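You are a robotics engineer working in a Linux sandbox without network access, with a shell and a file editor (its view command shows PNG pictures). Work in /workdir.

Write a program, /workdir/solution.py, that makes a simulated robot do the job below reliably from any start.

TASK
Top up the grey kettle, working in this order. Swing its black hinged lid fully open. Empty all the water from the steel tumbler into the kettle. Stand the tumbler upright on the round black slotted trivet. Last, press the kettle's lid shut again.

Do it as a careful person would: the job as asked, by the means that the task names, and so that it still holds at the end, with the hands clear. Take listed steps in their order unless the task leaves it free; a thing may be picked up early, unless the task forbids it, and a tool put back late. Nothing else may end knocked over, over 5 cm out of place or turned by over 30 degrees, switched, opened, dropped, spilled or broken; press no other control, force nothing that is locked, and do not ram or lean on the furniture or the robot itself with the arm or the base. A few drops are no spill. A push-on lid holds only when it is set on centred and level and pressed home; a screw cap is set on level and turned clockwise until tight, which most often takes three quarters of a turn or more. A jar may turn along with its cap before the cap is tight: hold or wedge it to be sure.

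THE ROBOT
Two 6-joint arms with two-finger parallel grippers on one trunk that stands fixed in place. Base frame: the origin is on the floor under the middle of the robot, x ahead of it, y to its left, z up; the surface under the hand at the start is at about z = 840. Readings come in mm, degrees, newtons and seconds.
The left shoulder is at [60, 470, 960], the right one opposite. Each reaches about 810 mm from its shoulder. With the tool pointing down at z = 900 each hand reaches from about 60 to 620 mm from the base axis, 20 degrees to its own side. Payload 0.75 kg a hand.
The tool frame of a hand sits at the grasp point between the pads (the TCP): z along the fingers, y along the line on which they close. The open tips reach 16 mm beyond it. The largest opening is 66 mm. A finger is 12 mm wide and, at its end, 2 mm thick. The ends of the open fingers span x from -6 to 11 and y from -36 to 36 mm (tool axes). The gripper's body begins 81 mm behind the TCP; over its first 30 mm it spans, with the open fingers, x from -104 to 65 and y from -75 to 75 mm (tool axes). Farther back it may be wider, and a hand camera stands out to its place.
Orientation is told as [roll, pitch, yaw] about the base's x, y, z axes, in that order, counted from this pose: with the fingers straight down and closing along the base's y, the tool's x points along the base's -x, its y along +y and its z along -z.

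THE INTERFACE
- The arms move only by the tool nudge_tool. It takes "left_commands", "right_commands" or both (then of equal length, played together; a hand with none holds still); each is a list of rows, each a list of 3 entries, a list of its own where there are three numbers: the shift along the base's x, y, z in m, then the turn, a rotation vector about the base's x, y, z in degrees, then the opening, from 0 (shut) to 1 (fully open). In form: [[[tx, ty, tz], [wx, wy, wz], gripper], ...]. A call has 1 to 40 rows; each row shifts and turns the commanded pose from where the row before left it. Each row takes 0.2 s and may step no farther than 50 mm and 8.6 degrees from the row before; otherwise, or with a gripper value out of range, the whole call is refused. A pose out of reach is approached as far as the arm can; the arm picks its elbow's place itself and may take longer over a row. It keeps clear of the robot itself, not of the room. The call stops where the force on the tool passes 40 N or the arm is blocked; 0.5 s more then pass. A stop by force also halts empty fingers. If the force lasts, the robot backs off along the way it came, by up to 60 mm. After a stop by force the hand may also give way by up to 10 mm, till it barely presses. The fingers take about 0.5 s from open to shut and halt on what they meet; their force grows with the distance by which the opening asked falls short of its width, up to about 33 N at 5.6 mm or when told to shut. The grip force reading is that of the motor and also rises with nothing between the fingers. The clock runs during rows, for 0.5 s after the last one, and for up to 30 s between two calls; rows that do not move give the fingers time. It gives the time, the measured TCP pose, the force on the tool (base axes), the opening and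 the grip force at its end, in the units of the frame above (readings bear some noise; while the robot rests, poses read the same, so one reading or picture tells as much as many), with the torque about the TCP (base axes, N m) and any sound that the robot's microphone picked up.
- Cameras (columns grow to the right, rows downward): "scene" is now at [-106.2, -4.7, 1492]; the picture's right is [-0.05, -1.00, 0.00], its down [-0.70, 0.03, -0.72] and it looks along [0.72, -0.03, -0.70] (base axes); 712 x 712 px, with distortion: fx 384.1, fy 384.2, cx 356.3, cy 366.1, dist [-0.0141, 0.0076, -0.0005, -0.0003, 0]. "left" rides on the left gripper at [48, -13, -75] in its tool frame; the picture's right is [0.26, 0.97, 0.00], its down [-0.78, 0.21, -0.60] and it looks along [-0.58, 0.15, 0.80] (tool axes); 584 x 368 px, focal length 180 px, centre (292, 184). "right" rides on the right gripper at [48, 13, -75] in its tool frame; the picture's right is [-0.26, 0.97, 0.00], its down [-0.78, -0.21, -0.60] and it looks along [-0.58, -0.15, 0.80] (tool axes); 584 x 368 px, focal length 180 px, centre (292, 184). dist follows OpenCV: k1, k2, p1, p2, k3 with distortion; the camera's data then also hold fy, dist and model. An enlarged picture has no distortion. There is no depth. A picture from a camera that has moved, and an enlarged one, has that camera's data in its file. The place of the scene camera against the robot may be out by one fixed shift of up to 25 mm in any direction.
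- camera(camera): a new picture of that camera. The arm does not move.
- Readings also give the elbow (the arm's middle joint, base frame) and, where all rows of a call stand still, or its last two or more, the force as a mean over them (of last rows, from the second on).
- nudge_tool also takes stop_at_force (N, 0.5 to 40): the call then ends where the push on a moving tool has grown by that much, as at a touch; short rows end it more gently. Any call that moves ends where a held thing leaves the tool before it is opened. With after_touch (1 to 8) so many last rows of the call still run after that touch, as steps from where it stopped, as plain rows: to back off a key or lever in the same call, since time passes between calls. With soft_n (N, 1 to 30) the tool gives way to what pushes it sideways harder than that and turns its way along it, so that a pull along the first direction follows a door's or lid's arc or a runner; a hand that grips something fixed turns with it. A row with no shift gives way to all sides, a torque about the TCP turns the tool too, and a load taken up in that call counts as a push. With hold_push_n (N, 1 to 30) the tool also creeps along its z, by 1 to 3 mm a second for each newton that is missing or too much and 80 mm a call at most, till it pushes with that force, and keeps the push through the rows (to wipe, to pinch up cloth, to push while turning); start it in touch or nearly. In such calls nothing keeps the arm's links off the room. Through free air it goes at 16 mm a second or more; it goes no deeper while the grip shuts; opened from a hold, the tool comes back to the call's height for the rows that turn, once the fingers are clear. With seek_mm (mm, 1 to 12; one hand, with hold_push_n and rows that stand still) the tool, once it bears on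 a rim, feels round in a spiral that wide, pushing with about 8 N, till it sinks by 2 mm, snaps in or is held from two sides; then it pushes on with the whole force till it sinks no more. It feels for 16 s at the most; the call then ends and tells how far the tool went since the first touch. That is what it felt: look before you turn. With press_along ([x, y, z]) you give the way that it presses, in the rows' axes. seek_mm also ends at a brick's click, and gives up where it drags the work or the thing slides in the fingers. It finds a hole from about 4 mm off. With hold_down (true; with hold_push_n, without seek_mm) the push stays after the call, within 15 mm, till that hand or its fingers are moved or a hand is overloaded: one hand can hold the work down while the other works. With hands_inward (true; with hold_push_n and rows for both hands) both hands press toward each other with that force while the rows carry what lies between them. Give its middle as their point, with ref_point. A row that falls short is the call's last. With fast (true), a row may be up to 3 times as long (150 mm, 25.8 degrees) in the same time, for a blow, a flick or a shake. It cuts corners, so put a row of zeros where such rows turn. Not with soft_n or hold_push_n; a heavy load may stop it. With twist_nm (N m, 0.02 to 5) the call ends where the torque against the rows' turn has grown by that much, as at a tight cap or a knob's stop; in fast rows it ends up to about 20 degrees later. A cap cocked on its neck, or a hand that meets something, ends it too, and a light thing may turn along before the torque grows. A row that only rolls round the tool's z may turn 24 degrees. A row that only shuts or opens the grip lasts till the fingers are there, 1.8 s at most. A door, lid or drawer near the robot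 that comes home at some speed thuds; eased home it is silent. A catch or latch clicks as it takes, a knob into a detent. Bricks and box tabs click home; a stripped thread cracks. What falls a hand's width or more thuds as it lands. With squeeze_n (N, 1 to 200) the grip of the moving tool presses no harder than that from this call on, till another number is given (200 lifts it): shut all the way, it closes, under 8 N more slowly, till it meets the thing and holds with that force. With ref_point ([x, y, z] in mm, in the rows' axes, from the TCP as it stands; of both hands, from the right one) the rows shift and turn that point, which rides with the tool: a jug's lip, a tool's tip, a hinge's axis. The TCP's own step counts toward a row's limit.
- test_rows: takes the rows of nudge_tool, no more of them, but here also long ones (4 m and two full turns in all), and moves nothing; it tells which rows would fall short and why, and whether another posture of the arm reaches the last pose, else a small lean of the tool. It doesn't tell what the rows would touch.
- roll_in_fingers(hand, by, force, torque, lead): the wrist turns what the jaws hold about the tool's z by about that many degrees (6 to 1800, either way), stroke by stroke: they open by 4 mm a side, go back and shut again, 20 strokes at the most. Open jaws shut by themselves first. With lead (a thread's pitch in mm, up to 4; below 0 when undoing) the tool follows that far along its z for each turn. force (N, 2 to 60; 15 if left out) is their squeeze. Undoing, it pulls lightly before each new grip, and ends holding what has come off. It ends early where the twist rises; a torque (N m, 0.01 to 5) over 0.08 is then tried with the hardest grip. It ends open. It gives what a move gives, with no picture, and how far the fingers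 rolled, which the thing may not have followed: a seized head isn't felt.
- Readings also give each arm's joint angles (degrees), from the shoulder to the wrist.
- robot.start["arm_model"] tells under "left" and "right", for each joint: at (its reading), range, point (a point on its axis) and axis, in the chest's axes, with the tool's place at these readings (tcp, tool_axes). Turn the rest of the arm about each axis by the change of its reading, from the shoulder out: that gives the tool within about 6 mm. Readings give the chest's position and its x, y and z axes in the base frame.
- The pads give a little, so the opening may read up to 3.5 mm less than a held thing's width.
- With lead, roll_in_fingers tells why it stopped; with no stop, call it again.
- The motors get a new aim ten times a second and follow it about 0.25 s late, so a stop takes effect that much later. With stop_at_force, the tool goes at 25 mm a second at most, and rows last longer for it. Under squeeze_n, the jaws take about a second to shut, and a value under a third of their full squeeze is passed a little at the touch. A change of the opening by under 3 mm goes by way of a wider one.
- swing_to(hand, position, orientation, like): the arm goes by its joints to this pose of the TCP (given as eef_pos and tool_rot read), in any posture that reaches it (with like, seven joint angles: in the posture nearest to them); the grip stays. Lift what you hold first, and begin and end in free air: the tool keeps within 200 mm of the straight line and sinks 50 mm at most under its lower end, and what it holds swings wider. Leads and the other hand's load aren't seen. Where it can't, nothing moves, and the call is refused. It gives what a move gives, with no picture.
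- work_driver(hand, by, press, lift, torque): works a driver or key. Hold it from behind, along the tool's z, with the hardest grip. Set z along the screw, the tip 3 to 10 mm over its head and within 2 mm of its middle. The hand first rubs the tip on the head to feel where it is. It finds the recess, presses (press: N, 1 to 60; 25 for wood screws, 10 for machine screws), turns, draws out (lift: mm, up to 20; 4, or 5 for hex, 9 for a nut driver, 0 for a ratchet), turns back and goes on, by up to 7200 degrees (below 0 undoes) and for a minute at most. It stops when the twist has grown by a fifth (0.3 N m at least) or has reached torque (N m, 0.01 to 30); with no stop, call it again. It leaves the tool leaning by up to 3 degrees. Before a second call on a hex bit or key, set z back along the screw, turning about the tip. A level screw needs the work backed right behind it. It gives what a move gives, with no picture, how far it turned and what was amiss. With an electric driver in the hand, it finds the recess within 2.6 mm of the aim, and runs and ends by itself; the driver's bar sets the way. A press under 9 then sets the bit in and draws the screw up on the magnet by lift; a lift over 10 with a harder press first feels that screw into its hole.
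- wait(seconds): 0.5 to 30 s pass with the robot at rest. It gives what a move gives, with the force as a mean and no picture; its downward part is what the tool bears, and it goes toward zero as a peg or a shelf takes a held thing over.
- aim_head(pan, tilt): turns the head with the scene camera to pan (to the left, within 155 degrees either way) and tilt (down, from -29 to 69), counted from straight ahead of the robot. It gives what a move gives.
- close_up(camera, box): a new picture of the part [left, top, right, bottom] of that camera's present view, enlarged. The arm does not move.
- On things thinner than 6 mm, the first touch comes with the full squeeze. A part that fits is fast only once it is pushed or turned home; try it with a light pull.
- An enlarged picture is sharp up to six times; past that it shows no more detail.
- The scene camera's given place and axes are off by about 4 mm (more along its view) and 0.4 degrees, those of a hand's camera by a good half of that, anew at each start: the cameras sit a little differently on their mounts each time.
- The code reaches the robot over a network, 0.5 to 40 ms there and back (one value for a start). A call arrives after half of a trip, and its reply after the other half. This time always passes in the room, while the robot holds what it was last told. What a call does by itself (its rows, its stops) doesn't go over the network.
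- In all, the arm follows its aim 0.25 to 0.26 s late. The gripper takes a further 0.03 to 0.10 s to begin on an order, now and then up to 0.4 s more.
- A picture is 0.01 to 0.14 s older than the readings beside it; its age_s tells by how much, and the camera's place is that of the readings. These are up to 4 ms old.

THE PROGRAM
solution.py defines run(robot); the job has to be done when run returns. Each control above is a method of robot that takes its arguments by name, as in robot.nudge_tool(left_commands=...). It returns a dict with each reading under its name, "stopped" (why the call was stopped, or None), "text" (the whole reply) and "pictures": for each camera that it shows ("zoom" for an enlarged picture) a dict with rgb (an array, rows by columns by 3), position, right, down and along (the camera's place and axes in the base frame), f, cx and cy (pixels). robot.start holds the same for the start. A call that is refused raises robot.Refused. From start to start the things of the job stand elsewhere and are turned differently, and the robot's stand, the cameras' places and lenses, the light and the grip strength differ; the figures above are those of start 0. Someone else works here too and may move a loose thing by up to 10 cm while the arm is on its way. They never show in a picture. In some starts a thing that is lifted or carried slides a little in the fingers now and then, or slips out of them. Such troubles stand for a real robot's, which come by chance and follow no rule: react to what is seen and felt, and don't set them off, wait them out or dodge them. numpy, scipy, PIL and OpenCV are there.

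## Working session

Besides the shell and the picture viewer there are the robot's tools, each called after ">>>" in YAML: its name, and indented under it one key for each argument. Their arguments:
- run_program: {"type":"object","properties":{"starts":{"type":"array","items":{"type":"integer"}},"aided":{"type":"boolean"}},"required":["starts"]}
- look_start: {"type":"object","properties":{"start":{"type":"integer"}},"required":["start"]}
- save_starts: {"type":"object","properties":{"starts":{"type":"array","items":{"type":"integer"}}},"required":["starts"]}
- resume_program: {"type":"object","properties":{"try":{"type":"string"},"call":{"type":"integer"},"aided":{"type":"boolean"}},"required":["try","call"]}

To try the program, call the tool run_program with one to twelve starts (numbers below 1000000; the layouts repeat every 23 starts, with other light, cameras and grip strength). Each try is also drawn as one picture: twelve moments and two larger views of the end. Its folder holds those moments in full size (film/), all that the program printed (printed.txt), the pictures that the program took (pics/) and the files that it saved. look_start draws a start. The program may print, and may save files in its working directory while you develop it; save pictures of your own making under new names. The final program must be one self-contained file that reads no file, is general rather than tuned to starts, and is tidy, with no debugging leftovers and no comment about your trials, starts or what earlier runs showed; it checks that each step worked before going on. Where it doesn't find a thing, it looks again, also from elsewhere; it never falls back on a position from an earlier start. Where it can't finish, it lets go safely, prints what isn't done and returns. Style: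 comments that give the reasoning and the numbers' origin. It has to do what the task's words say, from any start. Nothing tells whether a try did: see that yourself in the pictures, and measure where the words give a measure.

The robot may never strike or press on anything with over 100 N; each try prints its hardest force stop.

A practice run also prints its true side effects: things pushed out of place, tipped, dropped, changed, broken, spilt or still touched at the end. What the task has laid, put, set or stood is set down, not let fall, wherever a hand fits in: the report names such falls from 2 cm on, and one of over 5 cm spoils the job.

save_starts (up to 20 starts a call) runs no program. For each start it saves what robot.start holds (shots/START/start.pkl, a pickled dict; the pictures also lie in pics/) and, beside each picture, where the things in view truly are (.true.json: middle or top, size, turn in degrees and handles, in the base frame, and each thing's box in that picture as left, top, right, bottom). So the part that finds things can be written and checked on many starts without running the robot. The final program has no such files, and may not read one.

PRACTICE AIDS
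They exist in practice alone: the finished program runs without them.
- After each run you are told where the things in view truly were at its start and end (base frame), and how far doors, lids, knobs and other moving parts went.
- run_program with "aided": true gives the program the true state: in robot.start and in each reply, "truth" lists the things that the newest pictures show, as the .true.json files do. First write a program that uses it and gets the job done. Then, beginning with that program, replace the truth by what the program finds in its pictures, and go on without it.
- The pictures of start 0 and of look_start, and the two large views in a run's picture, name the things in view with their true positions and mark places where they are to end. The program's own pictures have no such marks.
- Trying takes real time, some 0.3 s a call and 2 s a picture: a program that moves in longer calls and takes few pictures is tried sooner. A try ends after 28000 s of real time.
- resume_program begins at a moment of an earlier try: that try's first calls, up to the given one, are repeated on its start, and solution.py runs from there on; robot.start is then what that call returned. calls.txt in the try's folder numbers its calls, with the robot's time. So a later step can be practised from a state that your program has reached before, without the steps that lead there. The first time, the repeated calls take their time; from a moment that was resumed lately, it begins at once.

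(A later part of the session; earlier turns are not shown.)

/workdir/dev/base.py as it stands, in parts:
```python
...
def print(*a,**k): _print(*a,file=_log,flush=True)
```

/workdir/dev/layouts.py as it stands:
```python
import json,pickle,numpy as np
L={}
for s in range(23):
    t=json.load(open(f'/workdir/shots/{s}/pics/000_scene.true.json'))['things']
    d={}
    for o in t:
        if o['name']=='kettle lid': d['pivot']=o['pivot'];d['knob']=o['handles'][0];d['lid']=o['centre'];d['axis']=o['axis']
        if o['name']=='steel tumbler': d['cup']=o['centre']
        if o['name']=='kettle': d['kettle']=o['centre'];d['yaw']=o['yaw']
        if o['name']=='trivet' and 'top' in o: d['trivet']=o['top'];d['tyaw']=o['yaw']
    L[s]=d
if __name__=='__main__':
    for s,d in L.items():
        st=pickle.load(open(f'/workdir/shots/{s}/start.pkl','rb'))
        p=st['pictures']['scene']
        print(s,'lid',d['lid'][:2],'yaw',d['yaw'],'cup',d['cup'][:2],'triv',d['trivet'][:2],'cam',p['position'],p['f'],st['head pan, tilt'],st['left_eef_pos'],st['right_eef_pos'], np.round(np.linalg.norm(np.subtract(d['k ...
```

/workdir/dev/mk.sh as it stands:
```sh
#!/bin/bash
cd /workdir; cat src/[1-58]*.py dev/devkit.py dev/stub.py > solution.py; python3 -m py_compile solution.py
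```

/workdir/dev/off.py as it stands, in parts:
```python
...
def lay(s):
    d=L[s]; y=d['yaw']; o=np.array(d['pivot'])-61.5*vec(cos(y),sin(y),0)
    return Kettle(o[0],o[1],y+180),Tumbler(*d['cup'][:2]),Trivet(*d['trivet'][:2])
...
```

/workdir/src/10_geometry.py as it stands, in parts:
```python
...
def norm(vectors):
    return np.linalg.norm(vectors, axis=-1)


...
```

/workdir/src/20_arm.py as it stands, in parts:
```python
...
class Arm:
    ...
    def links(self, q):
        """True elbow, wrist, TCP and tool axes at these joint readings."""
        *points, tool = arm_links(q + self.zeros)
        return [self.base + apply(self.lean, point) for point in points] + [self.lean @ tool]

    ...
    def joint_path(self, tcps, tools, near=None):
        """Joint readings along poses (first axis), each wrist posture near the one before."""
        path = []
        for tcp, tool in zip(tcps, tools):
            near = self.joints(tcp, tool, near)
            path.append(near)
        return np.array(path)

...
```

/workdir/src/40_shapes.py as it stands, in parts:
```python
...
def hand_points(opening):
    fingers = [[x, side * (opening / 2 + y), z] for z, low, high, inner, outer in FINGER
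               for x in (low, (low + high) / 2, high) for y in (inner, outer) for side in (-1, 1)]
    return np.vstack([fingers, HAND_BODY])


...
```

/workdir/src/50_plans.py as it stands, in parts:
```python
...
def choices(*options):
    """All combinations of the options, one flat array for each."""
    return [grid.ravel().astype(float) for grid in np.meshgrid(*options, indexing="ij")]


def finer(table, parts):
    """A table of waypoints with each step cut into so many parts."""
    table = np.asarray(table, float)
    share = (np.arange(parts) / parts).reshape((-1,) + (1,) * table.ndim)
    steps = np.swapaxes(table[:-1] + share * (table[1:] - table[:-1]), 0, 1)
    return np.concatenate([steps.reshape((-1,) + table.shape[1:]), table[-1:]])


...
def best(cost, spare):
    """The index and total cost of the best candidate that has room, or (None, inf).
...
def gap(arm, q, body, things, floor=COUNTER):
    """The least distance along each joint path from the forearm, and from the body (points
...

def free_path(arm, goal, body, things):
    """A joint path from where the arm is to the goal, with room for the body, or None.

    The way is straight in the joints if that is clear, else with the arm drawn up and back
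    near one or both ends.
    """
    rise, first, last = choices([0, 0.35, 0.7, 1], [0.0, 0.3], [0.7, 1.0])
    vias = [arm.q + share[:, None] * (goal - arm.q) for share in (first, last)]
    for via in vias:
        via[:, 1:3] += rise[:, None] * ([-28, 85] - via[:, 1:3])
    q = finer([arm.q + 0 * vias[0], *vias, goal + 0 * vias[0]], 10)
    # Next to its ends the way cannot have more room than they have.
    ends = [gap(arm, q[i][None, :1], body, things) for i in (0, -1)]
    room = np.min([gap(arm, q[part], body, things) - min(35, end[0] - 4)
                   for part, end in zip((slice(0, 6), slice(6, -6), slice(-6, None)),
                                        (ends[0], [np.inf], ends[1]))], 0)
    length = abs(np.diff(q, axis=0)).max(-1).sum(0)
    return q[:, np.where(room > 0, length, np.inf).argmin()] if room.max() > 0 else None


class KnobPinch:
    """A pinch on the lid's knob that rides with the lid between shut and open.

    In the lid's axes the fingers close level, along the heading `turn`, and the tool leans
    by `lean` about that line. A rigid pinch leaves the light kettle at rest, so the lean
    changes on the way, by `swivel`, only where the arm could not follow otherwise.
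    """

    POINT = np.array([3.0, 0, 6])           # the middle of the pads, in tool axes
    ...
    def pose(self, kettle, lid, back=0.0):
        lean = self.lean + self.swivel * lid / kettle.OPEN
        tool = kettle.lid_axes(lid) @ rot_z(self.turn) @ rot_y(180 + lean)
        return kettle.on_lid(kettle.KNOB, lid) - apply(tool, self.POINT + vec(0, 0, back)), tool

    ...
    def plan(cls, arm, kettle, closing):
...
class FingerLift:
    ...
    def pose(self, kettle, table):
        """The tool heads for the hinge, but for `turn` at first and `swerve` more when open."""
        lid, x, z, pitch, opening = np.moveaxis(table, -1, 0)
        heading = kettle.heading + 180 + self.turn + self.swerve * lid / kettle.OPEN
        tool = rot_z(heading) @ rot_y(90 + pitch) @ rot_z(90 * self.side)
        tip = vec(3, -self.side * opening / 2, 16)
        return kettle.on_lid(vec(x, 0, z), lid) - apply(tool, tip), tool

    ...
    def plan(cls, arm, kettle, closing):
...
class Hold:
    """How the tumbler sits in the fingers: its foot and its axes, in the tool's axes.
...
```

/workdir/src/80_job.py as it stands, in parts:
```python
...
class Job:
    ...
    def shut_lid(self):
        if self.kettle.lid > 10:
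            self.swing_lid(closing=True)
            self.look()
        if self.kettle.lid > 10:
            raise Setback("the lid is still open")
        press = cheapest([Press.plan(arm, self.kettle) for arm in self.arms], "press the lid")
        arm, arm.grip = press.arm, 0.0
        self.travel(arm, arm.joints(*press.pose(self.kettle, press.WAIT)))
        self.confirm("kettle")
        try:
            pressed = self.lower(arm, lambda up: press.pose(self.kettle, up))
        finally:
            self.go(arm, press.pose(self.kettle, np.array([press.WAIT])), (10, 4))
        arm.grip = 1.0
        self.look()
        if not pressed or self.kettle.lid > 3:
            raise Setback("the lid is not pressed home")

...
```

>>> run_program:
  starts: [0,8]
  aided: true

```text
start 0: the program crashed; ended at 169 s after 118 calls; force stops 0; side effects: none; picture: runs/016_start0/film.png
truly, at the start (base frame, mm): kettle lid middle [444.0, 23.0, 1039.0], turned to -0.0 degrees (shut 0.0, open 82.0); steel tumbler middle [264.0, 50.0, 888.0], turned -94.0 degrees; kettle middle [440.0, 51.0, 938.0], turned 99.0 degrees; trivet top [470.0, -235.0, 858.0], turned 88.0 degrees; trivet middle [470.0, -235.0, 849.0], turned 88.0 degrees; water bowl middle [620.0, 400.0, 872.0], turned -90.0 degrees
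truly, at the end (base frame, mm): kettle lid middle [436.0, 72.0, 1096.0], turned to 81.9 degrees (shut 0.0, open 82.0); steel tumbler middle [474.0, -233.0, 906.0], turned -131.0 degrees; kettle middle [440.0, 51.0, 938.0], turned 99.0 degrees; trivet top [470.0, -235.0, 858.0], turned 88.0 degrees; trivet middle [470.0, -235.0, 849.0], turned 88.0 degrees; water bowl middle [620.0, 400.0, 872.0], turned -90.0 degrees
truly, parts that move: kettle lid turns from 0 (shut) to 82 (open) degrees: -0 at the start, -0 to 82 on the way, 81.9 at the end; kettle switch turns from 0 (shut) to 14 (open) degrees: -0 at the start, -0 to -0 on the way, 0 at the end; top drawer slides from 0 (shut) to 465 (open) mm: 0 at the start, 0 to 0 on the way, 0 at the end; second drawer slides from 0 (shut) to 465 (open) mm: 0 at the start, 0 to 0 on the way, 0 at the end
Trying again: the left arm has no free way
Trying again: the left arm has no free way
Trying again: the left arm has no free way
Trying again: the left arm has no free way
Trying again: the left arm has no free way
Traceback (most recent call last):
  File "solution.py", line 1483, in run
    _run(Spy(robot))
    ~~~~^^^^^^^^^^^^
  File "solution.py", line 1369, in run
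    job.do(step)
    ~~~~~~^^^^^^
  File "solution.py", line 1360, in do
    raise Trouble("too many setbacks")
<run_path>.Trouble: too many setbacks

start 8: the program ran to its end; ended at 282 s after 171 calls; force stops 0; side effects: none; picture: runs/016_start8/film.png
truly, at the start (base frame, mm): kettle lid middle [595.0, 121.0, 1039.0], turned to -0.0 degrees (shut 0.0, open 82.0); steel tumbler middle [345.0, 17.0, 888.0], turned 46.0 degrees; kettle middle [571.0, 136.0, 938.0], turned 149.0 degrees; trivet top [420.0, -226.0, 858.0], turned -179.0 degrees; trivet middle [420.0, -226.0, 849.0], turned -179.0 degrees
truly, at the end (base frame, mm): kettle lid middle [595.0, 121.0, 1039.0], turned to -0.0 degrees (shut 0.0, open 82.0); steel tumbler middle [422.0, -226.0, 906.0], turned -12.0 degrees; kettle middle [571.0, 136.0, 938.0], turned 149.0 degrees; trivet top [420.0, -226.0, 858.0], turned -179.0 degrees; trivet middle [420.0, -226.0, 849.0], turned -179.0 degrees
truly, parts that move: kettle lid turns from 0 (shut) to 82 (open) degrees: -0 at the start, -0 to 82 on the way, -0 at the end; kettle switch turns from 0 (shut) to 14 (open) degrees: -0 at the start, -0 to -0 on the way, 0 at the end; top drawer slides from 0 (shut) to 465 (open) mm: 0 at the start, 0 to 0 on the way, 0 at the end; second drawer slides from 0 (shut) to 465 (open) mm: 0 at the start, 0 to 0 on the way, 0 at the end
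```

```bash
cd /workdir && cut -c1-250 runs/016_start0/log.txt | head -40; echo; cut -c1-250 runs/016_start8/log.txt
```

```text
> calibrate call 3 t 0.0
   sightings 12 misfit 0.09 [3.25, -3.69, -5.64, -0.02, -0.12, -0.24, -1.36, 0.66, -0.58, 3.44, -0.96, 1.03, 0.24, -0.42, -0.1, -1.61, 0.35, 0.12, -0.55, -0.73, -0.07, -0.22, 0.03, -0.11, -0.35, 0.32, -0.72, -0.75, -2.64, 0.09, 0.25, 0.07, 1.69, 0.53
<  calibrate  lid -0.0 kettle [440.0, 51.0, 938.0] 99.0 0 cup [264.0, 50.0, 888.0] 0 trivet [470.0, -235.0, 858.0] real 59.7
> swing_by_knob KnobPinch{'arm': 'left', 'turn': 260.0, 'lean': 60.0, 'swivel': 0.0, 'cost': 1.1} False call 34 t 46.5
<  swing_by_knob  lid 82.0 kettle [440.0, 51.0, 938.0] 99.0 0 cup [264.0, 50.0, 888.0] 0 trivet [470.0, -235.0, 858.0] real 25.0
> empty_tumbler call 51 t 83.3
> fetch   call 51 t 83.3
> pick_up Stand{'arm': 'right', 'place': [264.0, 50.0, 840.0], 'heading': 68.6, 'cost': 0.0} call 51 t 83.3
   in hand: off [1.7 3.1 0.9] tilt 0.0 0 open 54.4 q [ 68.9  21.3 110.2   3.1 -12.7   0.2]
<  pick_up  lid 82.0 kettle [440.0, 51.0, 938.0] 99.0 0 cup [262.0, 53.0, 946.0] 0 trivet [470.0, -235.0, 858.0] real 29.8
<  fetch Pour{'arm': 'right', 'heading': 31.8, 'way': 121.8, 'drift': 25.0, 'aim': [6.0, 0.0, 0.0], 'heights': [118.0, 113.7, 105.3, 87.7, 79.9, 74.2, 67.1, 58.8, 58.9, 59.9, 74.3, 88.7], 'cost': 1.5} lid 82.0 kettle [440.0, 51.0, 938.0] 99.0 0 cup [
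   in hand: off [0.8 3.2 0.6] tilt 0.3 1 open 54.3 q [ 52.8   9.6  93.3 -48.   25.6  58.6]
   in hand: off [1.9 3.  3.7] tilt 44.9 45 open 54.3 q [ 52.7  19.3  82.6 -71.4  31.2  34.5]
   in hand: off [ 3.2 -1.3  5.2] tilt 108.1 108 open 54.0 q [  52.7   19.1   83.4 -133.    31.2   30.8]
<  empty_tumbler  lid 81.9 kettle [440.0, 51.0, 938.0] 99.0 0 cup [445.0, -64.0, 1104.0] 1 trivet [470.0, -235.0, 858.0] real 141.3
> fetch   call 81 t 135.1
<  fetch Stand{'arm': 'right', 'place': [470.0, -235.0, 858.0], 'heading': 29.7, 'cost': 0.0} lid 81.9 kettle [440.0, 51.0, 938.0] 99.0 0 cup [445.0, -64.0, 1104.0] 1 trivet [470.0, -235.0, 858.0] real 0.0
> put_down Stand{'arm': 'right', 'place': [470.0, -235.0, 858.0], 'heading': 29.7, 'cost': 0.0} call 81 t 135.1
   in hand: off [1.2 2.1 0.8] tilt 0.4 1 open 54.0 q [ 30.1   6.6 129.2   0.4 -17.    3. ]
> lower   call 86 t 138.9
<  lower True lid 81.9 kettle [440.0, 51.0, 938.0] 99.0 0 cup [473.0, -234.0, 906.0] 0 trivet [470.0, -235.0, 858.0] real 15.6
<  put_down  lid 81.9 kettle [440.0, 51.0, 938.0] 99.0 0 cup [474.0, -233.0, 906.0] 0 trivet [470.0, -235.0, 858.0] real 33.8
> shut_lid call 103 t 165.6
> swing_by_knob KnobPinch{'arm': 'left', 'turn': 80.0, 'lean': -60.0, 'swivel': 0.0, 'cost': 1.1} True call 103 t 165.6
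<  swing_by_knob raised Setback('the left arm has no free way')
<  shut_lid raised Setback('the left arm has no free way')
> shut_lid call 106 t 165.6
> swing_by_knob KnobPinch{'arm': 'left', 'turn': 80.0, 'lean': -60.0, 'swivel': 0.0, 'cost': 1.1} True call 106 t 165.6
<  swing_by_knob raised Setback('the left arm has no free way')
<  shut_lid raised Setback('the left arm has no free way')
> shut_lid call 109 t 165.6
> swing_by_knob KnobPinch{'arm': 'left', 'turn': 80.0, 'lean': -60.0, 'swivel': 0.0, 'cost': 1.1} True call 109 t 165.6
<  swing_by_knob raised Setback('the left arm has no free way')
<  shut_lid raised Setback('the left arm has no free way')
> shut_lid call 112 t 165.6
> swing_by_knob KnobPinch{'arm': 'left', 'turn': 80.0, 'lean': -60.0, 'swivel': 0.0, 'cost': 1.1} True call 112 t 165.6
<  swing_by_knob raised Setback('the left arm has no free way')
<  shut_lid raised Setback('the left arm has no free way')
> shut_lid call 115 t 165.6
> swing_by_knob KnobPinch{'arm': 'left', 'turn': 80.0, 'lean': -60.0, 'swivel': 0.0, 'cost': 1.1} True call 115 t 165.6

> calibrate call 3 t 0.0
   sightings 12 misfit 0.07 [-4.62, -3.57, -12.6, -0.18, -0.08, -0.18, -0.01, -0.01, 0.4, -0.51, -0.07, 0.19, -0.04, -0.11, -0.01, 0.27, 1.14, -1.64, -0.49, 0.73, -0.0, -0.16, -0.0, 0.01, -0.05, -0.05, 0.01, 0.92, -4.27, 0.18, 0.24, 0.06, -0.23, 0.71
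<  calibrate  lid -0.0 kettle [571.0, 136.0, 938.0] 149.0 0 cup [345.0, 17.0, 888.0] 0 trivet [420.0, -226.0, 858.0] real 62.2
> swing_by_knob KnobPinch{'arm': 'left', 'turn': 210.0, 'lean': 60.0, 'swivel': -20.0, 'cost': 2.2} False call 34 t 47.2
<  swing_by_knob  lid 82.0 kettle [571.0, 136.0, 938.0] 149.0 0 cup [345.0, 17.0, 888.0] 0 trivet [420.0, -226.0, 858.0] real 25.7
> empty_tumbler call 52 t 84.6
> fetch   call 52 t 84.6
> pick_up Stand{'arm': 'left', 'place': [345.0, 17.0, 840.0], 'heading': -57.8, 'cost': 0.0} call 52 t 84.6
   in hand: off [0.1 2.8 1.2] tilt 0.1 0 open 53.6 q [-57.9  18.2 115.2   0.6 -15.5  -0.1]
<  pick_up  lid 82.0 kettle [571.0, 136.0, 938.0] 149.0 0 cup [347.0, 18.0, 945.0] 0 trivet [420.0, -226.0, 858.0] real 25.6
<  fetch Pour{'arm': 'left', 'heading': -23.1, 'way': 51.9, 'drift': 0.0, 'aim': [0.0, -18.0, 0.0], 'heights': [223.0, 209.6, 190.4, 172.8, 163.3, 155.9, 147.0, 144.3, 141.1, 136.9, 134.6, 132.1], 'cost': 10.6} lid 82.0 kettle [571.0, 136.0, 938.0] 1
   in hand: off [0.2 1.7 0.8] tilt 0.4 0 open 53.6 q [-46.8  17.8  61.8  30.7  44.8 -34. ]
   in hand: off [-0.8  1.1  4.1] tilt 45.1 45 open 53.2 q [-40.1  27.1  47.8  -9.7  45.8 -40.9]
   ! off the path left q [-34.8  25.   52.3 -40.   41.5 -40.5] meant [-34.5  26.1  51.9 -41.1  42.3 -39.6] tcp error [-2.8  1.8  9.5] call 74
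   ! off the path left q [-29.1  27.2  57.2 -75.7  41.2 -37.7] meant [-29.   26.3  57.  -75.9  41.6 -37.6] tcp error [  3.8  -2.3 -10.5] call 75
   in hand: off [-1.9 -1.4  5. ] tilt 108.2 107 open 53.1 q [-29.1  27.2  57.3 -75.7  41.2 -37.7]
   ! off the path left q [-46.   16.9  58.9  26.   48.1 -29.1] meant [-46.6  16.8  62.3  30.5  44.9 -34.1] tcp error [-2.9  2.1 12.2] call 79
<  empty_tumbler  lid 81.9 kettle [571.0, 136.0, 938.0] 149.0 0 cup [513.0, 91.0, 1228.0] 3 trivet [420.0, -226.0, 858.0] real 143.4
> fetch   call 79 t 135.8
> pass_over  call 79 t 135.8
> put_down Stand{'arm': 'left', 'place': [280.0, -40.0, 840.0], 'heading': -66.7, 'cost': 0.0} call 79 t 135.8
   in hand: off [-2.9  3.5  4.7] tilt 0.2 4 open 52.3 q [-66.8  21.3 110.9  -0.3 -14.4   0.7]
> lower   call 82 t 140.8
<  lower True lid 81.9 kettle [571.0, 136.0, 938.0] 149.0 0 cup [282.0, -36.0, 889.0] 3 trivet [420.0, -226.0, 858.0] real 8.6
<  put_down  lid 81.9 kettle [571.0, 136.0, 938.0] 149.0 0 cup [282.0, -39.0, 888.0] 0 trivet [420.0, -226.0, 858.0] real 25.8
<  pass_over  lid 81.9 kettle [571.0, 136.0, 938.0] 149.0 0 cup [282.0, -39.0, 888.0] 0 trivet [420.0, -226.0, 858.0] real 34.3
> pick_up Stand{'arm': 'right', 'place': [282.0, -39.0, 840.0], 'heading': 62.8, 'cost': 0.0} call 95 t 163.9
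   in hand: off [-0.3 -2.   0.8] tilt 0.3 0 open 53.9 q [ 62.5  11.1 127.4  -0.9 -21.5   4.7]
<  pick_up  lid 81.9 kettle [571.0, 136.0, 938.0] 149.0 0 cup [285.0, -41.0, 945.0] 0 trivet [420.0, -226.0, 858.0] real 24.2
<  fetch Stand{'arm': 'right', 'place': [420.0, -226.0, 858.0], 'heading': 10.2, 'cost': 0.3} lid 81.9 kettle [571.0, 136.0, 938.0] 149.0 0 cup [285.0, -41.0, 945.0] 0 trivet [420.0, -226.0, 858.0] real 58.7
> put_down Stand{'arm': 'right', 'place': [420.0, -226.0, 858.0], 'heading': 10.2, 'cost': 0.3} call 108 t 185.2
   in hand: off [ 0.2 -0.6  1.1] tilt 0.2 1 open 53.5 q [ 48.6   4.4 131.8  72.2 -36.4 -44.2]
> lower   call 113 t 188.0
<  lower True lid 81.9 kettle [571.0, 136.0, 938.0] 149.0 0 cup [422.0, -226.0, 907.0] 1 trivet [420.0, -226.0, 858.0] real 8.9
<  put_down  lid 81.9 kettle [571.0, 136.0, 938.0] 149.0 0 cup [422.0, -226.0, 906.0] 0 trivet [420.0, -226.0, 858.0] real 20.7
> shut_lid call 127 t 214.7
> swing_by_knob KnobPinch{'arm': 'left', 'turn': 30.0, 'lean': -60.0, 'swivel': 10.0, 'cost': 2.1} True call 127 t 214.7
   ! 144 nudge_tool None click [-15.5, 15.4, -4.8] [-1.8, -0.1, -1.9]
<  swing_by_knob  lid -0.0 kettle [571.0, 136.0, 938.0] 149.0 0 cup [422.0, -226.0, 906.0] 0 trivet [420.0, -226.0, 858.0] real 34.0
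> lower   call 154 t 261.8
<  lower True lid -0.0 kettle [571.0, 136.0, 938.0] 149.0 0 cup [422.0, -226.0, 906.0] 0 trivet [420.0, -226.0, 858.0] real 15.5
   ! off the path left q [-32.9  26.5  56.7  -0.1  43.1   0.3] meant [-33.   26.2  55.3   0.4  43.1  -0.1] tcp error [ -1.    0.6 -14.4] call 167
<  shut_lid  lid -0.0 kettle [571.0, 136.0, 938.0] 149.0 0 cup [422.0, -226.0, 906.0] 0 trivet [420.0, -226.0, 858.0] real 76.0
```

View /workdir/runs/016_start8/film.png

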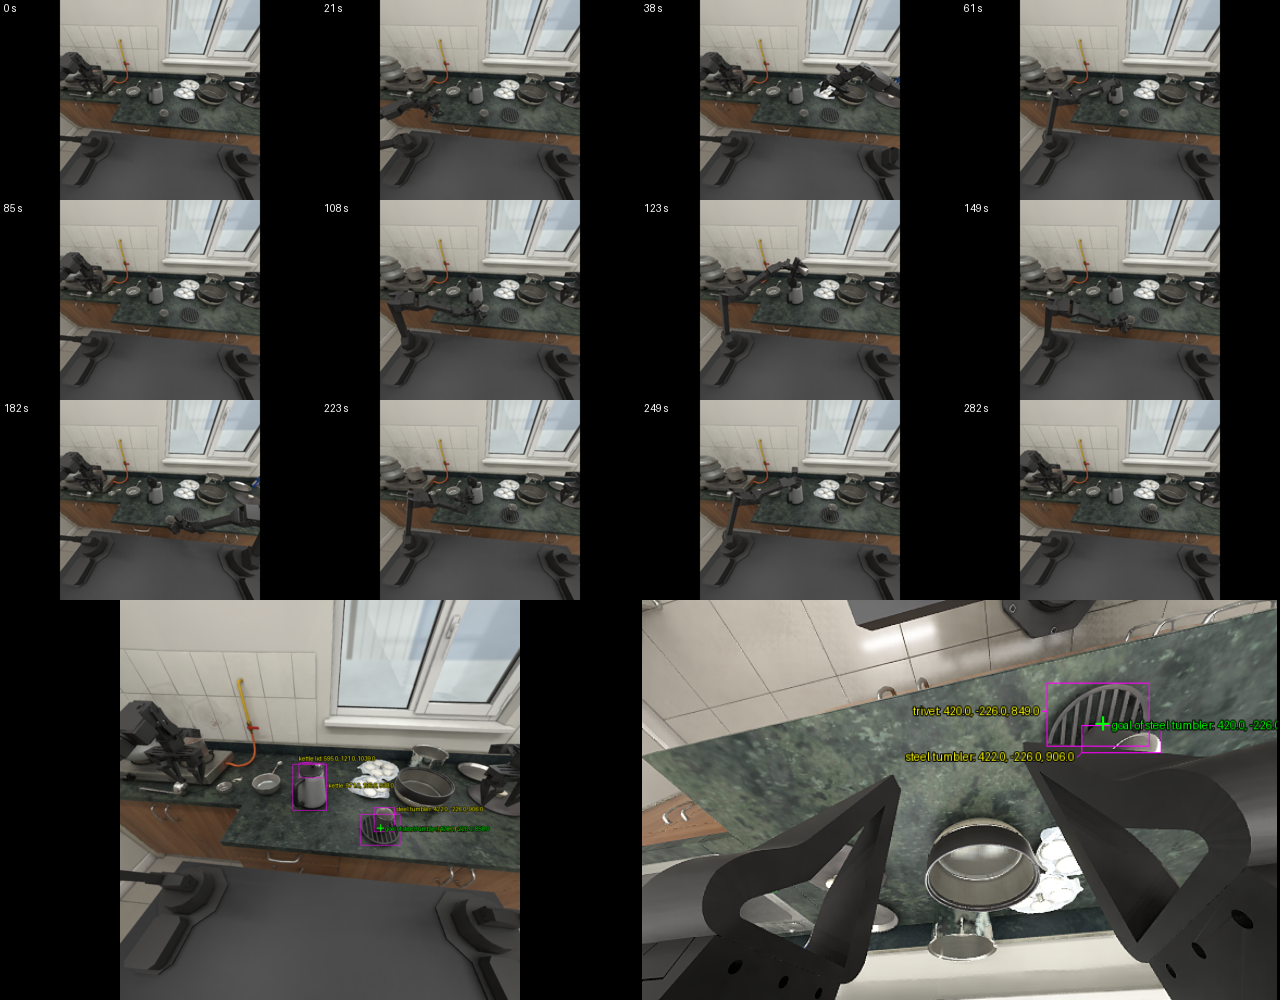

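```bash
cd /workdir; cat > dev/p6.py <<'EOF'
exec(open('/workdir/dev/off.py').read())
body=hand_points(66); H=Hold()
for s in range(23):
    K,C,T=lay(s); out=''; t=time.time()
    for closing in (0,1):
        K.lid=82*closing
        for arm in arms:
            arm.q=arm.home
            g=KnobPinch.plan(arm,K,closing)
            if g:
                q=arm.joint_path(*g.pose(K,np.r_[K.lid,np.linspace(K.lid,82-K.lid,16),82-K.lid],np.r_[60,np.zeros(16),60]))
                a=free_path(arm,q[0],body,[K,C,T]); g0=gap(arm,q[0][None,None],body,[K,C,T])[0]; arm.q=q[-1]; K.lid=82-K.lid; b=free_path(arm,arm.home,body,[K,C,T]); g1=gap(arm,q[-1][None,None],body,[K,C,T])[0]; K.lid=82-K.lid
                out+=f' | {"shut" if closing else "open"} {arm.side[0]} c{g.cost:.1f} {"ok" if a is not None else "NO"}({g0:.0f}) {"ok" if b is not None else "NO"}({g1:.0f})'
    print(s,round(time.time()-t,1),out)
EOF
python3 dev/p6.py
```

```text
0 1.0  | open l c1.1 ok(38) ok(38) | shut l c1.1 NO(38) ok(38)
1 0.9  | open r c4.4 ok(30) ok(22) | shut r c4.4 ok(22) ok(30)
2 0.9  | open l c0.4 ok(41) ok(41) | shut l c0.4 ok(40) ok(40)
3 1.1  | open l c1.8 ok(30) ok(30) | shut l c1.7 ok(40) ok(41)
4 1.0  | open l c0.4 ok(40) ok(36) | shut l c0.4 ok(36) ok(40)
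5 0.9  | open l c0.4 ok(41) ok(43) | shut l c0.4 ok(43) ok(41)
6 0.9  | open r c1.9 ok(38) ok(38) | shut r c1.9 ok(38) ok(38)
7 0.9  | open r c3.1 ok(38) ok(37) | shut r c3.1 ok(37) ok(38)
8 0.9  | open l c2.2 ok(37) ok(29) | shut l c2.0 ok(17) ok(37)
9 0.9  | open l c0.3 ok(40) ok(36) | shut l c0.3 ok(36) ok(40)
10 0.9  | open l c3.3 ok(30) NO(30) | shut l c3.3 ok(30) ok(30)
11 0.6 
12 0.9  | open l c0.6 ok(40) ok(29) | shut l c0.6 ok(29) ok(40)
13 0.9  | open l c4.0 ok(30) ok(22) | shut l c4.0 ok(22) ok(30)
14 0.9  | open l c1.4 ok(38) ok(38) | shut l c1.5 NO(38) ok(38)
15 0.9  | open l c0.6 ok(40) ok(36) | shut l c0.6 ok(36) ok(40)
16 0.9  | open l c0.8 ok(38) ok(38) | shut l c0.9 NO(38) ok(38)
17 1.1  | open l c0.3 ok(40) NO(29) | shut l c0.4 ok(40) ok(41)
18 1.3  | open l c2.7 ok(30) ok(30) | open r c3.5 ok(30) ok(40) | shut l c2.8 ok(30) ok(30) | shut r c3.5 ok(40) ok(30)
19 0.9  | open r c1.7 ok(41) ok(37) | shut r c1.7 ok(37) ok(41)
20 0.9  | open l c0.4 ok(41) NO(41) | shut l c0.4 ok(40) ok(40)
21 0.9  | open r c4.6 ok(30) ok(22) | shut r c4.6 ok(22) ok(30)
22 0.9  | open l c3.3 ok(30) NO(30) | shut l c3.3 ok(30) ok(30)
```

```bash
cd /workdir && python3 - <<'EOF'
p='src/50_plans.py'; s=open(p).read()
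a=s.index('def free_path'); b=s.index('class KnobPinch')
s=s[:a]+'''def free_path(arm, goal, body, things):
    """A joint path from where the arm is to the goal, with room for the body, or None.

    The way is straight in the joints if that is clear. Else, near one end or both, the arm is
    drawn up and back, and swung aside at the waist.
    """
    options = np.split(np.array(choices(*[[0, 0.3], [0, 0.3, 0.6, 1], [0, -12, 12]] * 2)), 2)
    vias = []
    for here, there, (share, rise, aside) in zip((arm.q, goal), (goal, arm.q), options):
        via = here + share[:, None] * (there - here)
        via[:, 0] += aside
        via[:, 1:3] += rise[:, None] * ([-28, 85] - via[:, 1:3])
        vias.append(via)
    q = finer([arm.q + 0 * vias[0], *vias, goal + 0 * vias[0]], 10)
    length = norm(np.diff(arm.links(q)[2], axis=0)).sum(0) + abs(np.diff(q, axis=0)).max(-1).sum(0)
    # The moving arm strays by up to 15 mm. Next to its ends the way may have less room.
    ends = [min(22, gap(arm, end[None, None], body, things)[0] - 5) for end in (arm.q, goal)]
    parts = (slice(0, 5), ends[0]), (slice(5, -5), 22), (slice(-5, None), ends[1])
    index, _ = best(length / 100, lambda some: np.min(
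        [gap(arm, q[part, some], body, things) - needed for part, needed in parts], 0))
    return None if index is None else q[:, index]


'''+s[b:]
open(p,'w').write(s)
p='src/80_job.py'; s=open(p).read()
s=s.replace("np.array([press.WAIT])), (10, 4))","np.array([press.WAIT])), (10, 4), touching=True)")
open(p,'w').write(s)
EOF
python3 dev/p6.py; nproc; uptime
```

```text
0 1.1  | open l c1.1 ok(38) ok(38) | shut l c1.1 ok(38) ok(38)
1 1.2  | open r c4.4 ok(30) ok(22) | shut r c4.4 ok(22) ok(30)
2 0.9  | open l c0.4 ok(41) ok(41) | shut l c0.4 ok(40) ok(40)
3 1.1  | open l c1.8 ok(30) ok(30) | shut l c1.7 ok(40) ok(41)
4 1.0  | open l c0.4 ok(40) ok(36) | shut l c0.4 ok(36) ok(40)
5 0.9  | open l c0.4 ok(41) ok(43) | shut l c0.4 ok(43) ok(41)
6 1.0  | open r c1.9 ok(38) ok(38) | shut r c1.9 ok(38) ok(38)
7 0.9  | open r c3.1 ok(38) ok(37) | shut r c3.1 ok(37) ok(38)
8 1.6  | open l c2.2 ok(37) ok(29) | shut l c2.0 ok(17) ok(37)
9 1.0  | open l c0.3 ok(40) ok(36) | shut l c0.3 ok(36) ok(40)
10 0.9  | open l c3.3 ok(30) ok(30) | shut l c3.3 ok(30) ok(30)
11 0.6 
12 1.0  | open l c0.6 ok(40) ok(29) | shut l c0.6 ok(29) ok(40)
13 1.2  | open l c4.0 ok(30) ok(22) | shut l c4.0 ok(22) ok(30)
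14 1.1  | open l c1.4 ok(38) ok(38) | shut l c1.5 ok(38) ok(38)
15 1.0  | open l c0.6 ok(40) ok(36) | shut l c0.6 ok(36) ok(40)
16 1.0  | open l c0.8 ok(38) ok(38) | shut l c0.9 ok(38) ok(38)
17 1.2  | open l c0.3 ok(40) ok(29) | shut l c0.4 ok(40) ok(41)
18 2.1  | open l c2.7 ok(30) ok(30) | open r c3.5 ok(30) ok(40) | shut l c2.8 ok(30) ok(30) | shut r c3.5 ok(40) ok(30)
19 1.0  | open r c1.7 ok(41) ok(37) | shut r c1.7 ok(37) ok(41)
20 0.9  | open l c0.4 ok(41) ok(41) | shut l c0.4 ok(40) ok(40)
21 1.3  | open r c4.6 ok(30) ok(22) | shut r c4.6 ok(22) ok(30)
22 1.0  | open l c3.3 ok(30) ok(30) | shut l c3.3 ok(30) ok(30)
2
 04:06:18 up  1:15,  0 users,  load average: 0.46, 0.16, 0.10
```

```bash
cd /workdir && dev/mk.sh
```

```text
(no output)
```

>>> run_program:
  starts: [0,1,2,3,5,6,7,9,10,11,13,14]
  aided: true

```text
start 0: the program ran to its end; ended at 206 s after 128 calls; force stops 0; side effects: none; picture: runs/017_start0/film.png
truly, at the start (base frame, mm): kettle lid middle [444.0, 23.0, 1039.0], turned to -0.0 degrees (shut 0.0, open 82.0); steel tumbler middle [264.0, 50.0, 888.0], turned -94.0 degrees; kettle middle [440.0, 51.0, 938.0], turned 99.0 degrees; trivet top [470.0, -235.0, 858.0], turned 88.0 degrees; trivet middle [470.0, -235.0, 849.0], turned 88.0 degrees; water bowl middle [620.0, 400.0, 872.0], turned -90.0 degrees
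truly, at the end (base frame, mm): kettle lid middle [443.0, 23.0, 1039.0], turned to -0.0 degrees (shut 0.0, open 82.0); steel tumbler middle [466.0, -235.0, 906.0], turned -132.0 degrees; kettle middle [439.0, 51.0, 938.0], turned 98.0 degrees; trivet top [470.0, -235.0, 858.0], turned 87.0 degrees; trivet middle [470.0, -235.0, 849.0], turned 87.0 degrees; water bowl middle [620.0, 400.0, 872.0], turned -90.0 degrees
truly, parts that move: kettle lid turns from 0 (shut) to 82 (open) degrees: -0 at the start, -0 to 82 on the way, -0 at the end; kettle switch turns from 0 (shut) to 14 (open) degrees: -0 at the start, -0 to -0 on the way, 0 at the end; top drawer slides from 0 (shut) to 465 (open) mm: 0 at the start, 0 to 0 on the way, 0 at the end; second drawer slides from 0 (shut) to 465 (open) mm: 0 at the start, 0 to 0 on the way, 0 at the end

start 1: the program ran to its end; ended at 221 s after 140 calls; force stops 0; side effects: none; picture: runs/017_start1/film.png
truly, at the start (base frame, mm): kettle lid middle [499.0, 77.0, 1039.0], turned to -0.0 degrees (shut 0.0, open 82.0); steel tumbler middle [316.0, -201.0, 888.0], turned 87.0 degrees; kettle middle [524.0, 64.0, 938.0], turned -27.0 degrees; trivet top [473.0, -168.0, 858.0], turned 93.0 degrees; small steel bowl middle [580.0, 550.0, 858.0], turned -90.0 degrees
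truly, at the end (base frame, mm): kettle lid middle [500.0, 75.0, 1039.0], turned to -0.0 degrees (shut 0.0, open 82.0); steel tumbler middle [476.0, -168.0, 906.0], turned 113.0 degrees; kettle middle [524.0, 62.0, 938.0], turned -27.0 degrees; trivet top [473.0, -168.0, 858.0], turned 93.0 degrees; small steel bowl middle [580.0, 550.0, 858.0], turned -90.0 degrees
truly, parts that move: kettle lid turns from 0 (shut) to 82 (open) degrees: -0 at the start, -0 to 82 on the way, -0 at the end; kettle switch turns from 0 (shut) to 14 (open) degrees: -0 at the start, -0 to -0 on the way, 0 at the end; top drawer slides from 0 (shut) to 465 (open) mm: 0 at the start, 0 to 0 on the way, 0 at the end; second drawer slides from 0 (shut) to 465 (open) mm: 0 at the start, 0 to 0 on the way, 0 at the end

start 2: the program ran to its end; ended at 236 s after 150 calls; force stops 0; side effects: none; picture: runs/017_start2/film.png
truly, at the start (base frame, mm): kettle lid middle [415.0, 61.0, 1039.0], turned to -0.0 degrees (shut 0.0, open 82.0); steel tumbler middle [385.0, -117.0, 888.0], turned 70.0 degrees; kettle middle [440.0, 73.0, 938.0], turned 27.0 degrees; trivet top [390.0, -306.0, 858.0], turned -73.0 degrees; trivet middle [390.0, -306.0, 849.0], turned -73.0 degrees; small steel bowl middle [580.0, 600.0, 858.0], turned -90.0 degrees; water bowl middle [620.0, 350.0, 872.0], turned -90.0 degrees
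truly, at the end (base frame, mm): kettle lid middle [415.0, 61.0, 1039.0], turned to -0.0 degrees (shut 0.0, open 82.0); steel tumbler middle [392.0, -302.0, 906.0], turned 37.0 degrees; kettle middle [440.0, 73.0, 938.0], turned 28.0 degrees; trivet top [390.0, -306.0, 858.0], turned -73.0 degrees; trivet middle [390.0, -306.0, 849.0], turned -73.0 degrees; small steel bowl middle [580.0, 600.0, 858.0], turned -90.0 degrees
truly, parts that move: kettle lid turns from 0 (shut) to 82 (open) degrees: -0 at the start, -0 to 82 on the way, -0 at the end; kettle switch turns from 0 (shut) to 14 (open) degrees: -0 at the start, -0 to -0 on the way, 0 at the end; top drawer slides from 0 (shut) to 465 (open) mm: 0 at the start, 0 to 0 on the way, 0 at the end; second drawer slides from 0 (shut) to 465 (open) mm: 0 at the start, 0 to 0 on the way, 0 at the end

start 3: the program ran to its end; ended at 229 s after 143 calls; force stops 0; side effects: none; picture: runs/017_start3/film.png
truly, at the start (base frame, mm): kettle lid middle [520.0, 40.0, 1039.0], turned to -0.0 degrees (shut 0.0, open 82.0); steel tumbler middle [339.0, -20.0, 888.0], turned 18.0 degrees; kettle middle [516.0, 68.0, 938.0], turned 100.0 degrees; trivet top [405.0, -269.0, 858.0], turned -95.0 degrees; trivet middle [405.0, -269.0, 849.0], turned -95.0 degrees
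truly, at the end (base frame, mm): kettle lid middle [520.0, 42.0, 1039.0], turned to -0.0 degrees (shut 0.0, open 82.0); steel tumbler middle [409.0, -270.0, 906.0], turned 25.0 degrees; kettle middle [515.0, 69.0, 938.0], turned 100.0 degrees; trivet top [405.0, -269.0, 858.0], turned -95.0 degrees; trivet middle [405.0, -269.0, 849.0], turned -95.0 degrees
truly, parts that move: kettle lid turns from 0 (shut) to 82 (open) degrees: -0 at the start, -0 to 82 on the way, -0 at the end; kettle switch turns from 0 (shut) to 14 (open) degrees: -0 at the start, -0 to -0 on the way, 0 at the end; top drawer slides from 0 (shut) to 465 (open) mm: 0 at the start, 0 to 0 on the way, 0 at the end; second drawer slides from 0 (shut) to 465 (open) mm: 0 at the start, 0 to 0 on the way, 0 at the end

start 5: the program ran to its end; ended at 246 s after 160 calls; force stops 0; side effects: none; picture: runs/017_start5/film.png
truly, at the start (base frame, mm): kettle lid middle [513.0, 39.0, 1039.0], turned to -0.0 degrees (shut 0.0, open 82.0); steel tumbler middle [263.0, -25.0, 888.0], turned 87.0 degrees; kettle middle [533.0, 59.0, 938.0], turned 46.0 degrees; trivet top [415.0, -226.0, 858.0], turned 79.0 degrees; trivet middle [415.0, -226.0, 849.0], turned 79.0 degrees; water bowl middle [620.0, 400.0, 872.0], turned -90.0 degrees
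truly, at the end (base frame, mm): kettle lid middle [512.0, 40.0, 1039.0], turned to -0.0 degrees (shut 0.0, open 82.0); steel tumbler middle [415.0, -226.0, 906.0], turned 78.0 degrees; kettle middle [532.0, 60.0, 938.0], turned 46.0 degrees; trivet top [415.0, -226.0, 858.0], turned 79.0 degrees; trivet middle [415.0, -226.0, 849.0], turned 79.0 degrees; water bowl middle [620.0, 400.0, 872.0], turned -90.0 degrees; small steel bowl middle [580.0, 650.0, 858.0], turned -90.0 degrees
truly, parts that move: kettle lid turns from 0 (shut) to 82 (open) degrees: -0 at the start, -0 to 82 on the way, -0 at the end; top drawer slides from 0 (shut) to 465 (open) mm: 0 at the start, 0 to 0 on the way, 0 at the end; kettle switch turns from 0 (shut) to 14 (open) degrees: -0 at the start, -0 to -0 on the way, 0 at the end; second drawer slides from 0 (shut) to 465 (open) mm: 0 at the start, 0 to 0 on the way, 0 at the end

start 6: the program ran to its end; ended at 288 s after 187 calls; force stops 0; side effects: none; picture: runs/017_start6/film.png
truly, at the start (base frame, mm): kettle lid middle [469.0, 104.0, 1039.0], turned to -0.0 degrees (shut 0.0, open 82.0); steel tumbler middle [265.0, -1.0, 888.0], turned -171.0 degrees; kettle middle [485.0, 81.0, 938.0], turned -55.0 degrees; trivet top [361.0, -229.0, 858.0], turned 78.0 degrees; trivet middle [361.0, -229.0, 849.0], turned 78.0 degrees; water bowl middle [620.0, 400.0, 872.0], turned -90.0 degrees
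truly, at the end (base frame, mm): kettle lid middle [469.0, 103.0, 1039.0], turned to -0.0 degrees (shut 0.0, open 82.0); steel tumbler middle [359.0, -227.0, 906.0], turned -159.0 degrees; kettle middle [485.0, 81.0, 938.0], turned -53.0 degrees; trivet top [361.0, -229.0, 858.0], turned 78.0 degrees; trivet middle [361.0, -229.0, 849.0], turned 78.0 degrees; water bowl middle [620.0, 400.0, 872.0], turned -90.0 degrees
truly, parts that move: kettle lid turns from 0 (shut) to 82 (open) degrees: -0 at the start, -0 to 82 on the way, -0 at the end; kettle switch turns from 0 (shut) to 14 (open) degrees: -0 at the start, -0 to -0 on the way, 0 at the end; top drawer slides from 0 (shut) to 465 (open) mm: 0 at the start, 0 to 0 on the way, 0 at the end; second drawer slides from 0 (shut) to 465 (open) mm: 0 at the start, 0 to 0 on the way, 0 at the end

start 7: the program ran to its end; ended at 288 s after 194 calls; force stops 0; side effects: none; picture: runs/017_start7/film.png
truly, at the start (base frame, mm): kettle lid middle [549.0, 34.0, 1039.0], turned to -0.0 degrees (shut 0.0, open 82.0); steel tumbler middle [287.0, -97.0, 888.0], turned 61.0 degrees; kettle middle [556.0, 7.0, 938.0], turned -76.0 degrees; trivet top [362.0, -274.0, 858.0], turned -179.0 degrees; trivet middle [362.0, -274.0, 849.0], turned -179.0 degrees; small steel bowl middle [580.0, 600.0, 858.0], turned -90.0 degrees; water bowl middle [620.0, 350.0, 872.0], turned -90.0 degrees
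truly, at the end (base frame, mm): kettle lid middle [551.0, 33.0, 1039.0], turned to -0.0 degrees (shut 0.0, open 82.0); steel tumbler middle [358.0, -275.0, 906.0], turned 77.0 degrees; kettle middle [557.0, 6.0, 938.0], turned -75.0 degrees; trivet top [362.0, -274.0, 858.0], turned -179.0 degrees; trivet middle [362.0, -274.0, 849.0], turned -179.0 degrees; small steel bowl middle [580.0, 600.0, 858.0], turned -90.0 degrees
truly, parts that move: kettle lid turns from 0 (shut) to 82 (open) degrees: -0 at the start, -0 to 82 on the way, -0 at the end; kettle switch turns from 0 (shut) to 14 (open) degrees: -0 at the start, -0 to -0 on the way, 0 at the end; top drawer slides from 0 (shut) to 465 (open) mm: 0 at the start, 0 to 0 on the way, 0 at the end; second drawer slides from 0 (shut) to 465 (open) mm: 0 at the start, 0 to 0 on the way, 0 at the end

start 9: the program crashed; ended at 200 s after 121 calls; force stops 0; side effects: none; picture: runs/017_start9/film.png
truly, at the start (base frame, mm): kettle lid middle [498.0, 149.0, 1039.0], turned to -0.0 degrees (shut 0.0, open 82.0); steel tumbler middle [280.0, -105.0, 888.0], turned 25.0 degrees; kettle middle [500.0, 177.0, 938.0], turned 86.0 degrees; trivet top [452.0, -181.0, 858.0], turned -92.0 degrees; water bowl middle [620.0, 450.0, 872.0], turned -90.0 degrees; trivet middle [452.0, -181.0, 849.0], turned -92.0 degrees
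truly, at the end (base frame, mm): kettle lid middle [506.0, 145.0, 1039.0], turned to -0.0 degrees (shut 0.0, open 82.0); steel tumbler middle [280.0, -105.0, 888.0], turned 25.0 degrees; kettle middle [505.0, 173.0, 938.0], turned 94.0 degrees; trivet top [452.0, -181.0, 858.0], turned -92.0 degrees; water bowl middle [620.0, 450.0, 872.0], turned -90.0 degrees; trivet middle [452.0, -181.0, 849.0], turned -92.0 degrees
truly, parts that move: kettle lid turns from 0 (shut) to 82 (open) degrees: -0 at the start, -0 to 44.1 on the way, -0 at the end; kettle switch turns from 0 (shut) to 14 (open) degrees: -0 at the start, -0 to -0 on the way, 0 at the end; top drawer slides from 0 (shut) to 465 (open) mm: 0 at the start, 0 to 0 on the way, 0 at the end
Trying again: the fingers missed the knob
Trying again: the left arm was stopped: stopped in row 15 (left hand): the held thing left the tool; the commanded pose is now the measured one
Trying again: the left arm was stopped: stopped in row 31 (left hand): the held thing left the tool; the commanded pose is now the measured one
Trying again: the left arm was stopped: stopped in row 20 (left hand): the held thing left the tool; the commanded pose is now the measured one
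Trying again: the left arm was stopped: stopped in row 24 (left hand): the held thing left the tool; the commanded pose is now the measured one
Traceback (most recent call last):
  File "solution.py", line 1486, in run
    _run(Spy(robot))
    ~~~~^^^^^^^^^^^^
  File "solution.py", line 1372, in run
    job.do(step)
    ~~~~~~^^^^^^
  File "solution.py", line 1363, in do
    raise Trouble("too many setbacks")
<run_path>.Trouble: too many setbacks

start 10: the program ran to its end; ended at 315 s after 191 calls; force stops 0; side effects: none; picture: runs/017_start10/film.png
truly, at the start (base frame, mm): kettle lid middle [557.0, 99.0, 1039.0], turned to -0.0 degrees (shut 0.0, open 82.0); steel tumbler middle [295.0, -199.0, 888.0], turned 152.0 degrees; kettle middle [583.0, 110.0, 938.0], turned 25.0 degrees; trivet top [457.0, -210.0, 858.0], turned 86.0 degrees; trivet middle [457.0, -210.0, 849.0], turned 86.0 degrees; water bowl middle [620.0, 400.0, 872.0], turned -90.0 degrees; small steel bowl middle [580.0, 650.0, 858.0], turned -90.0 degrees
truly, at the end (base frame, mm): kettle lid middle [554.0, 98.0, 1039.0], turned to -0.0 degrees (shut 0.0, open 82.0); steel tumbler middle [461.0, -213.0, 906.0], turned 124.0 degrees; kettle middle [580.0, 109.0, 938.0], turned 23.0 degrees; trivet top [457.0, -210.0, 858.0], turned 86.0 degrees; trivet middle [457.0, -210.0, 849.0], turned 86.0 degrees; water bowl middle [620.0, 400.0, 872.0], turned -90.0 degrees; small steel bowl middle [580.0, 650.0, 858.0], turned -90.0 degrees
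truly, parts that move: kettle lid turns from 0 (shut) to 82 (open) degrees: -0 at the start, -0 to 82 on the way, -0 at the end; top drawer slides from 0 (shut) to 465 (open) mm: 0 at the start, 0 to 0 on the way, 0 at the end; kettle switch turns from 0 (shut) to 14 (open) degrees: -0 at the start, -0 to -0 on the way, 0 at the end; left steelware cupboard door turns from 0 (shut) to 108 (open) degrees: 0 at the start, 0 to 0 on the way, 0 at the end; second drawer slides from 0 (shut) to 465 (open) mm: 0 at the start, 0 to 0 on the way, 0 at the end
Trying again: the fingers missed the knob

start 11: the program ran to its end; ended at 319 s after 219 calls; force stops 0; side effects: none; picture: runs/017_start11/film.png
truly, at the start (base frame, mm): kettle lid middle [524.0, 223.0, 1039.0], turned to -0.0 degrees (shut 0.0, open 82.0); steel tumbler middle [268.0, 110.0, 888.0], turned 104.0 degrees; kettle middle [551.0, 215.0, 938.0], turned -15.0 degrees; trivet top [460.0, -130.0, 858.0], turned -90.0 degrees; water bowl middle [620.0, 450.0, 872.0], turned -90.0 degrees
truly, at the end (base frame, mm): kettle lid middle [524.0, 222.0, 1039.0], turned to -0.0 degrees (shut 0.0, open 82.0); steel tumbler middle [456.0, -135.0, 906.0], turned 83.0 degrees; kettle middle [551.0, 214.0, 938.0], turned -16.0 degrees; trivet top [460.0, -130.0, 858.0], turned -90.0 degrees; water bowl middle [620.0, 450.0, 872.0], turned -90.0 degrees
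truly, parts that move: kettle lid turns from 0 (shut) to 82 (open) degrees: -0 at the start, -0 to 82 on the way, -0 at the end; kettle switch turns from 0 (shut) to 14 (open) degrees: -0 at the start, -0 to -0 on the way, 0 at the end; top drawer slides from 0 (shut) to 465 (open) mm: 0 at the start, 0 to 0 on the way, 0 at the end; second drawer slides from 0 (shut) to 465 (open) mm: 0 at the start, 0 to 0 on the way, 0 at the end
Trying again: the lid is not fully open
Trying again: the lid is not fully open

start 13: the program ran to its end; ended at 213 s after 136 calls; force stops 0; side effects: none; picture: runs/017_start13/film.png
truly, at the start (base frame, mm): kettle lid middle [633.0, 183.0, 1039.0], turned to -0.0 degrees (shut 0.0, open 82.0); steel tumbler middle [436.0, 110.0, 888.0], turned 45.0 degrees; kettle middle [656.0, 199.0, 938.0], turned 37.0 degrees; trivet top [378.0, -134.0, 858.0], turned 113.0 degrees; water bowl middle [620.0, 500.0, 872.0], turned -90.0 degrees
truly, at the end (base frame, mm): kettle lid middle [633.0, 182.0, 1039.0], turned to -0.0 degrees (shut 0.0, open 82.0); steel tumbler middle [378.0, -129.0, 906.0], turned 16.0 degrees; kettle middle [656.0, 198.0, 938.0], turned 36.0 degrees; trivet top [378.0, -134.0, 858.0], turned 113.0 degrees; water bowl middle [620.0, 500.0, 872.0], turned -90.0 degrees
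truly, parts that move: kettle lid turns from 0 (shut) to 82 (open) degrees: -0 at the start, -0 to 82 on the way, -0 at the end; top drawer slides from 0 (shut) to 465 (open) mm: 0 at the start, 0 to 0 on the way, 0 at the end; kettle switch turns from 0 (shut) to 14 (open) degrees: -0 at the start, -0 to -0 on the way, 0 at the end; second drawer slides from 0 (shut) to 465 (open) mm: 0 at the start, 0 to 0 on the way, 0 at the end

start 14: the program ran to its end; ended at 222 s after 144 calls; force stops 0; side effects: none; picture: runs/017_start14/film.png
truly, at the start (base frame, mm): kettle lid middle [617.0, 210.0, 1039.0], turned to -0.0 degrees (shut 0.0, open 82.0); steel tumbler middle [347.0, 83.0, 888.0], turned 30.0 degrees; kettle middle [602.0, 233.0, 938.0], turned 123.0 degrees; trivet top [352.0, -138.0, 858.0], turned 99.0 degrees; water bowl middle [620.0, 500.0, 872.0], turned -90.0 degrees
truly, at the end (base frame, mm): kettle lid middle [616.0, 208.0, 1039.0], turned to -0.0 degrees (shut 0.0, open 82.0); steel tumbler middle [355.0, -138.0, 906.0], turned 33.0 degrees; kettle middle [601.0, 232.0, 938.0], turned 122.0 degrees; trivet top [352.0, -138.0, 858.0], turned 99.0 degrees; water bowl middle [620.0, 500.0, 872.0], turned -90.0 degrees
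truly, parts that move: kettle lid turns from 0 (shut) to 82 (open) degrees: -0 at the start, -0 to 82 on the way, -0 at the end; kettle switch turns from 0 (shut) to 14 (open) degrees: -0 at the start, -0 to -0 on the way, 0 at the end; top drawer slides from 0 (shut) to 465 (open) mm: 0 at the start, 0 to 0 on the way, 0 at the end; second drawer slides from 0 (shut) to 465 (open) mm: 0 at the start, 0 to 0 on the way, 0 at the end
```

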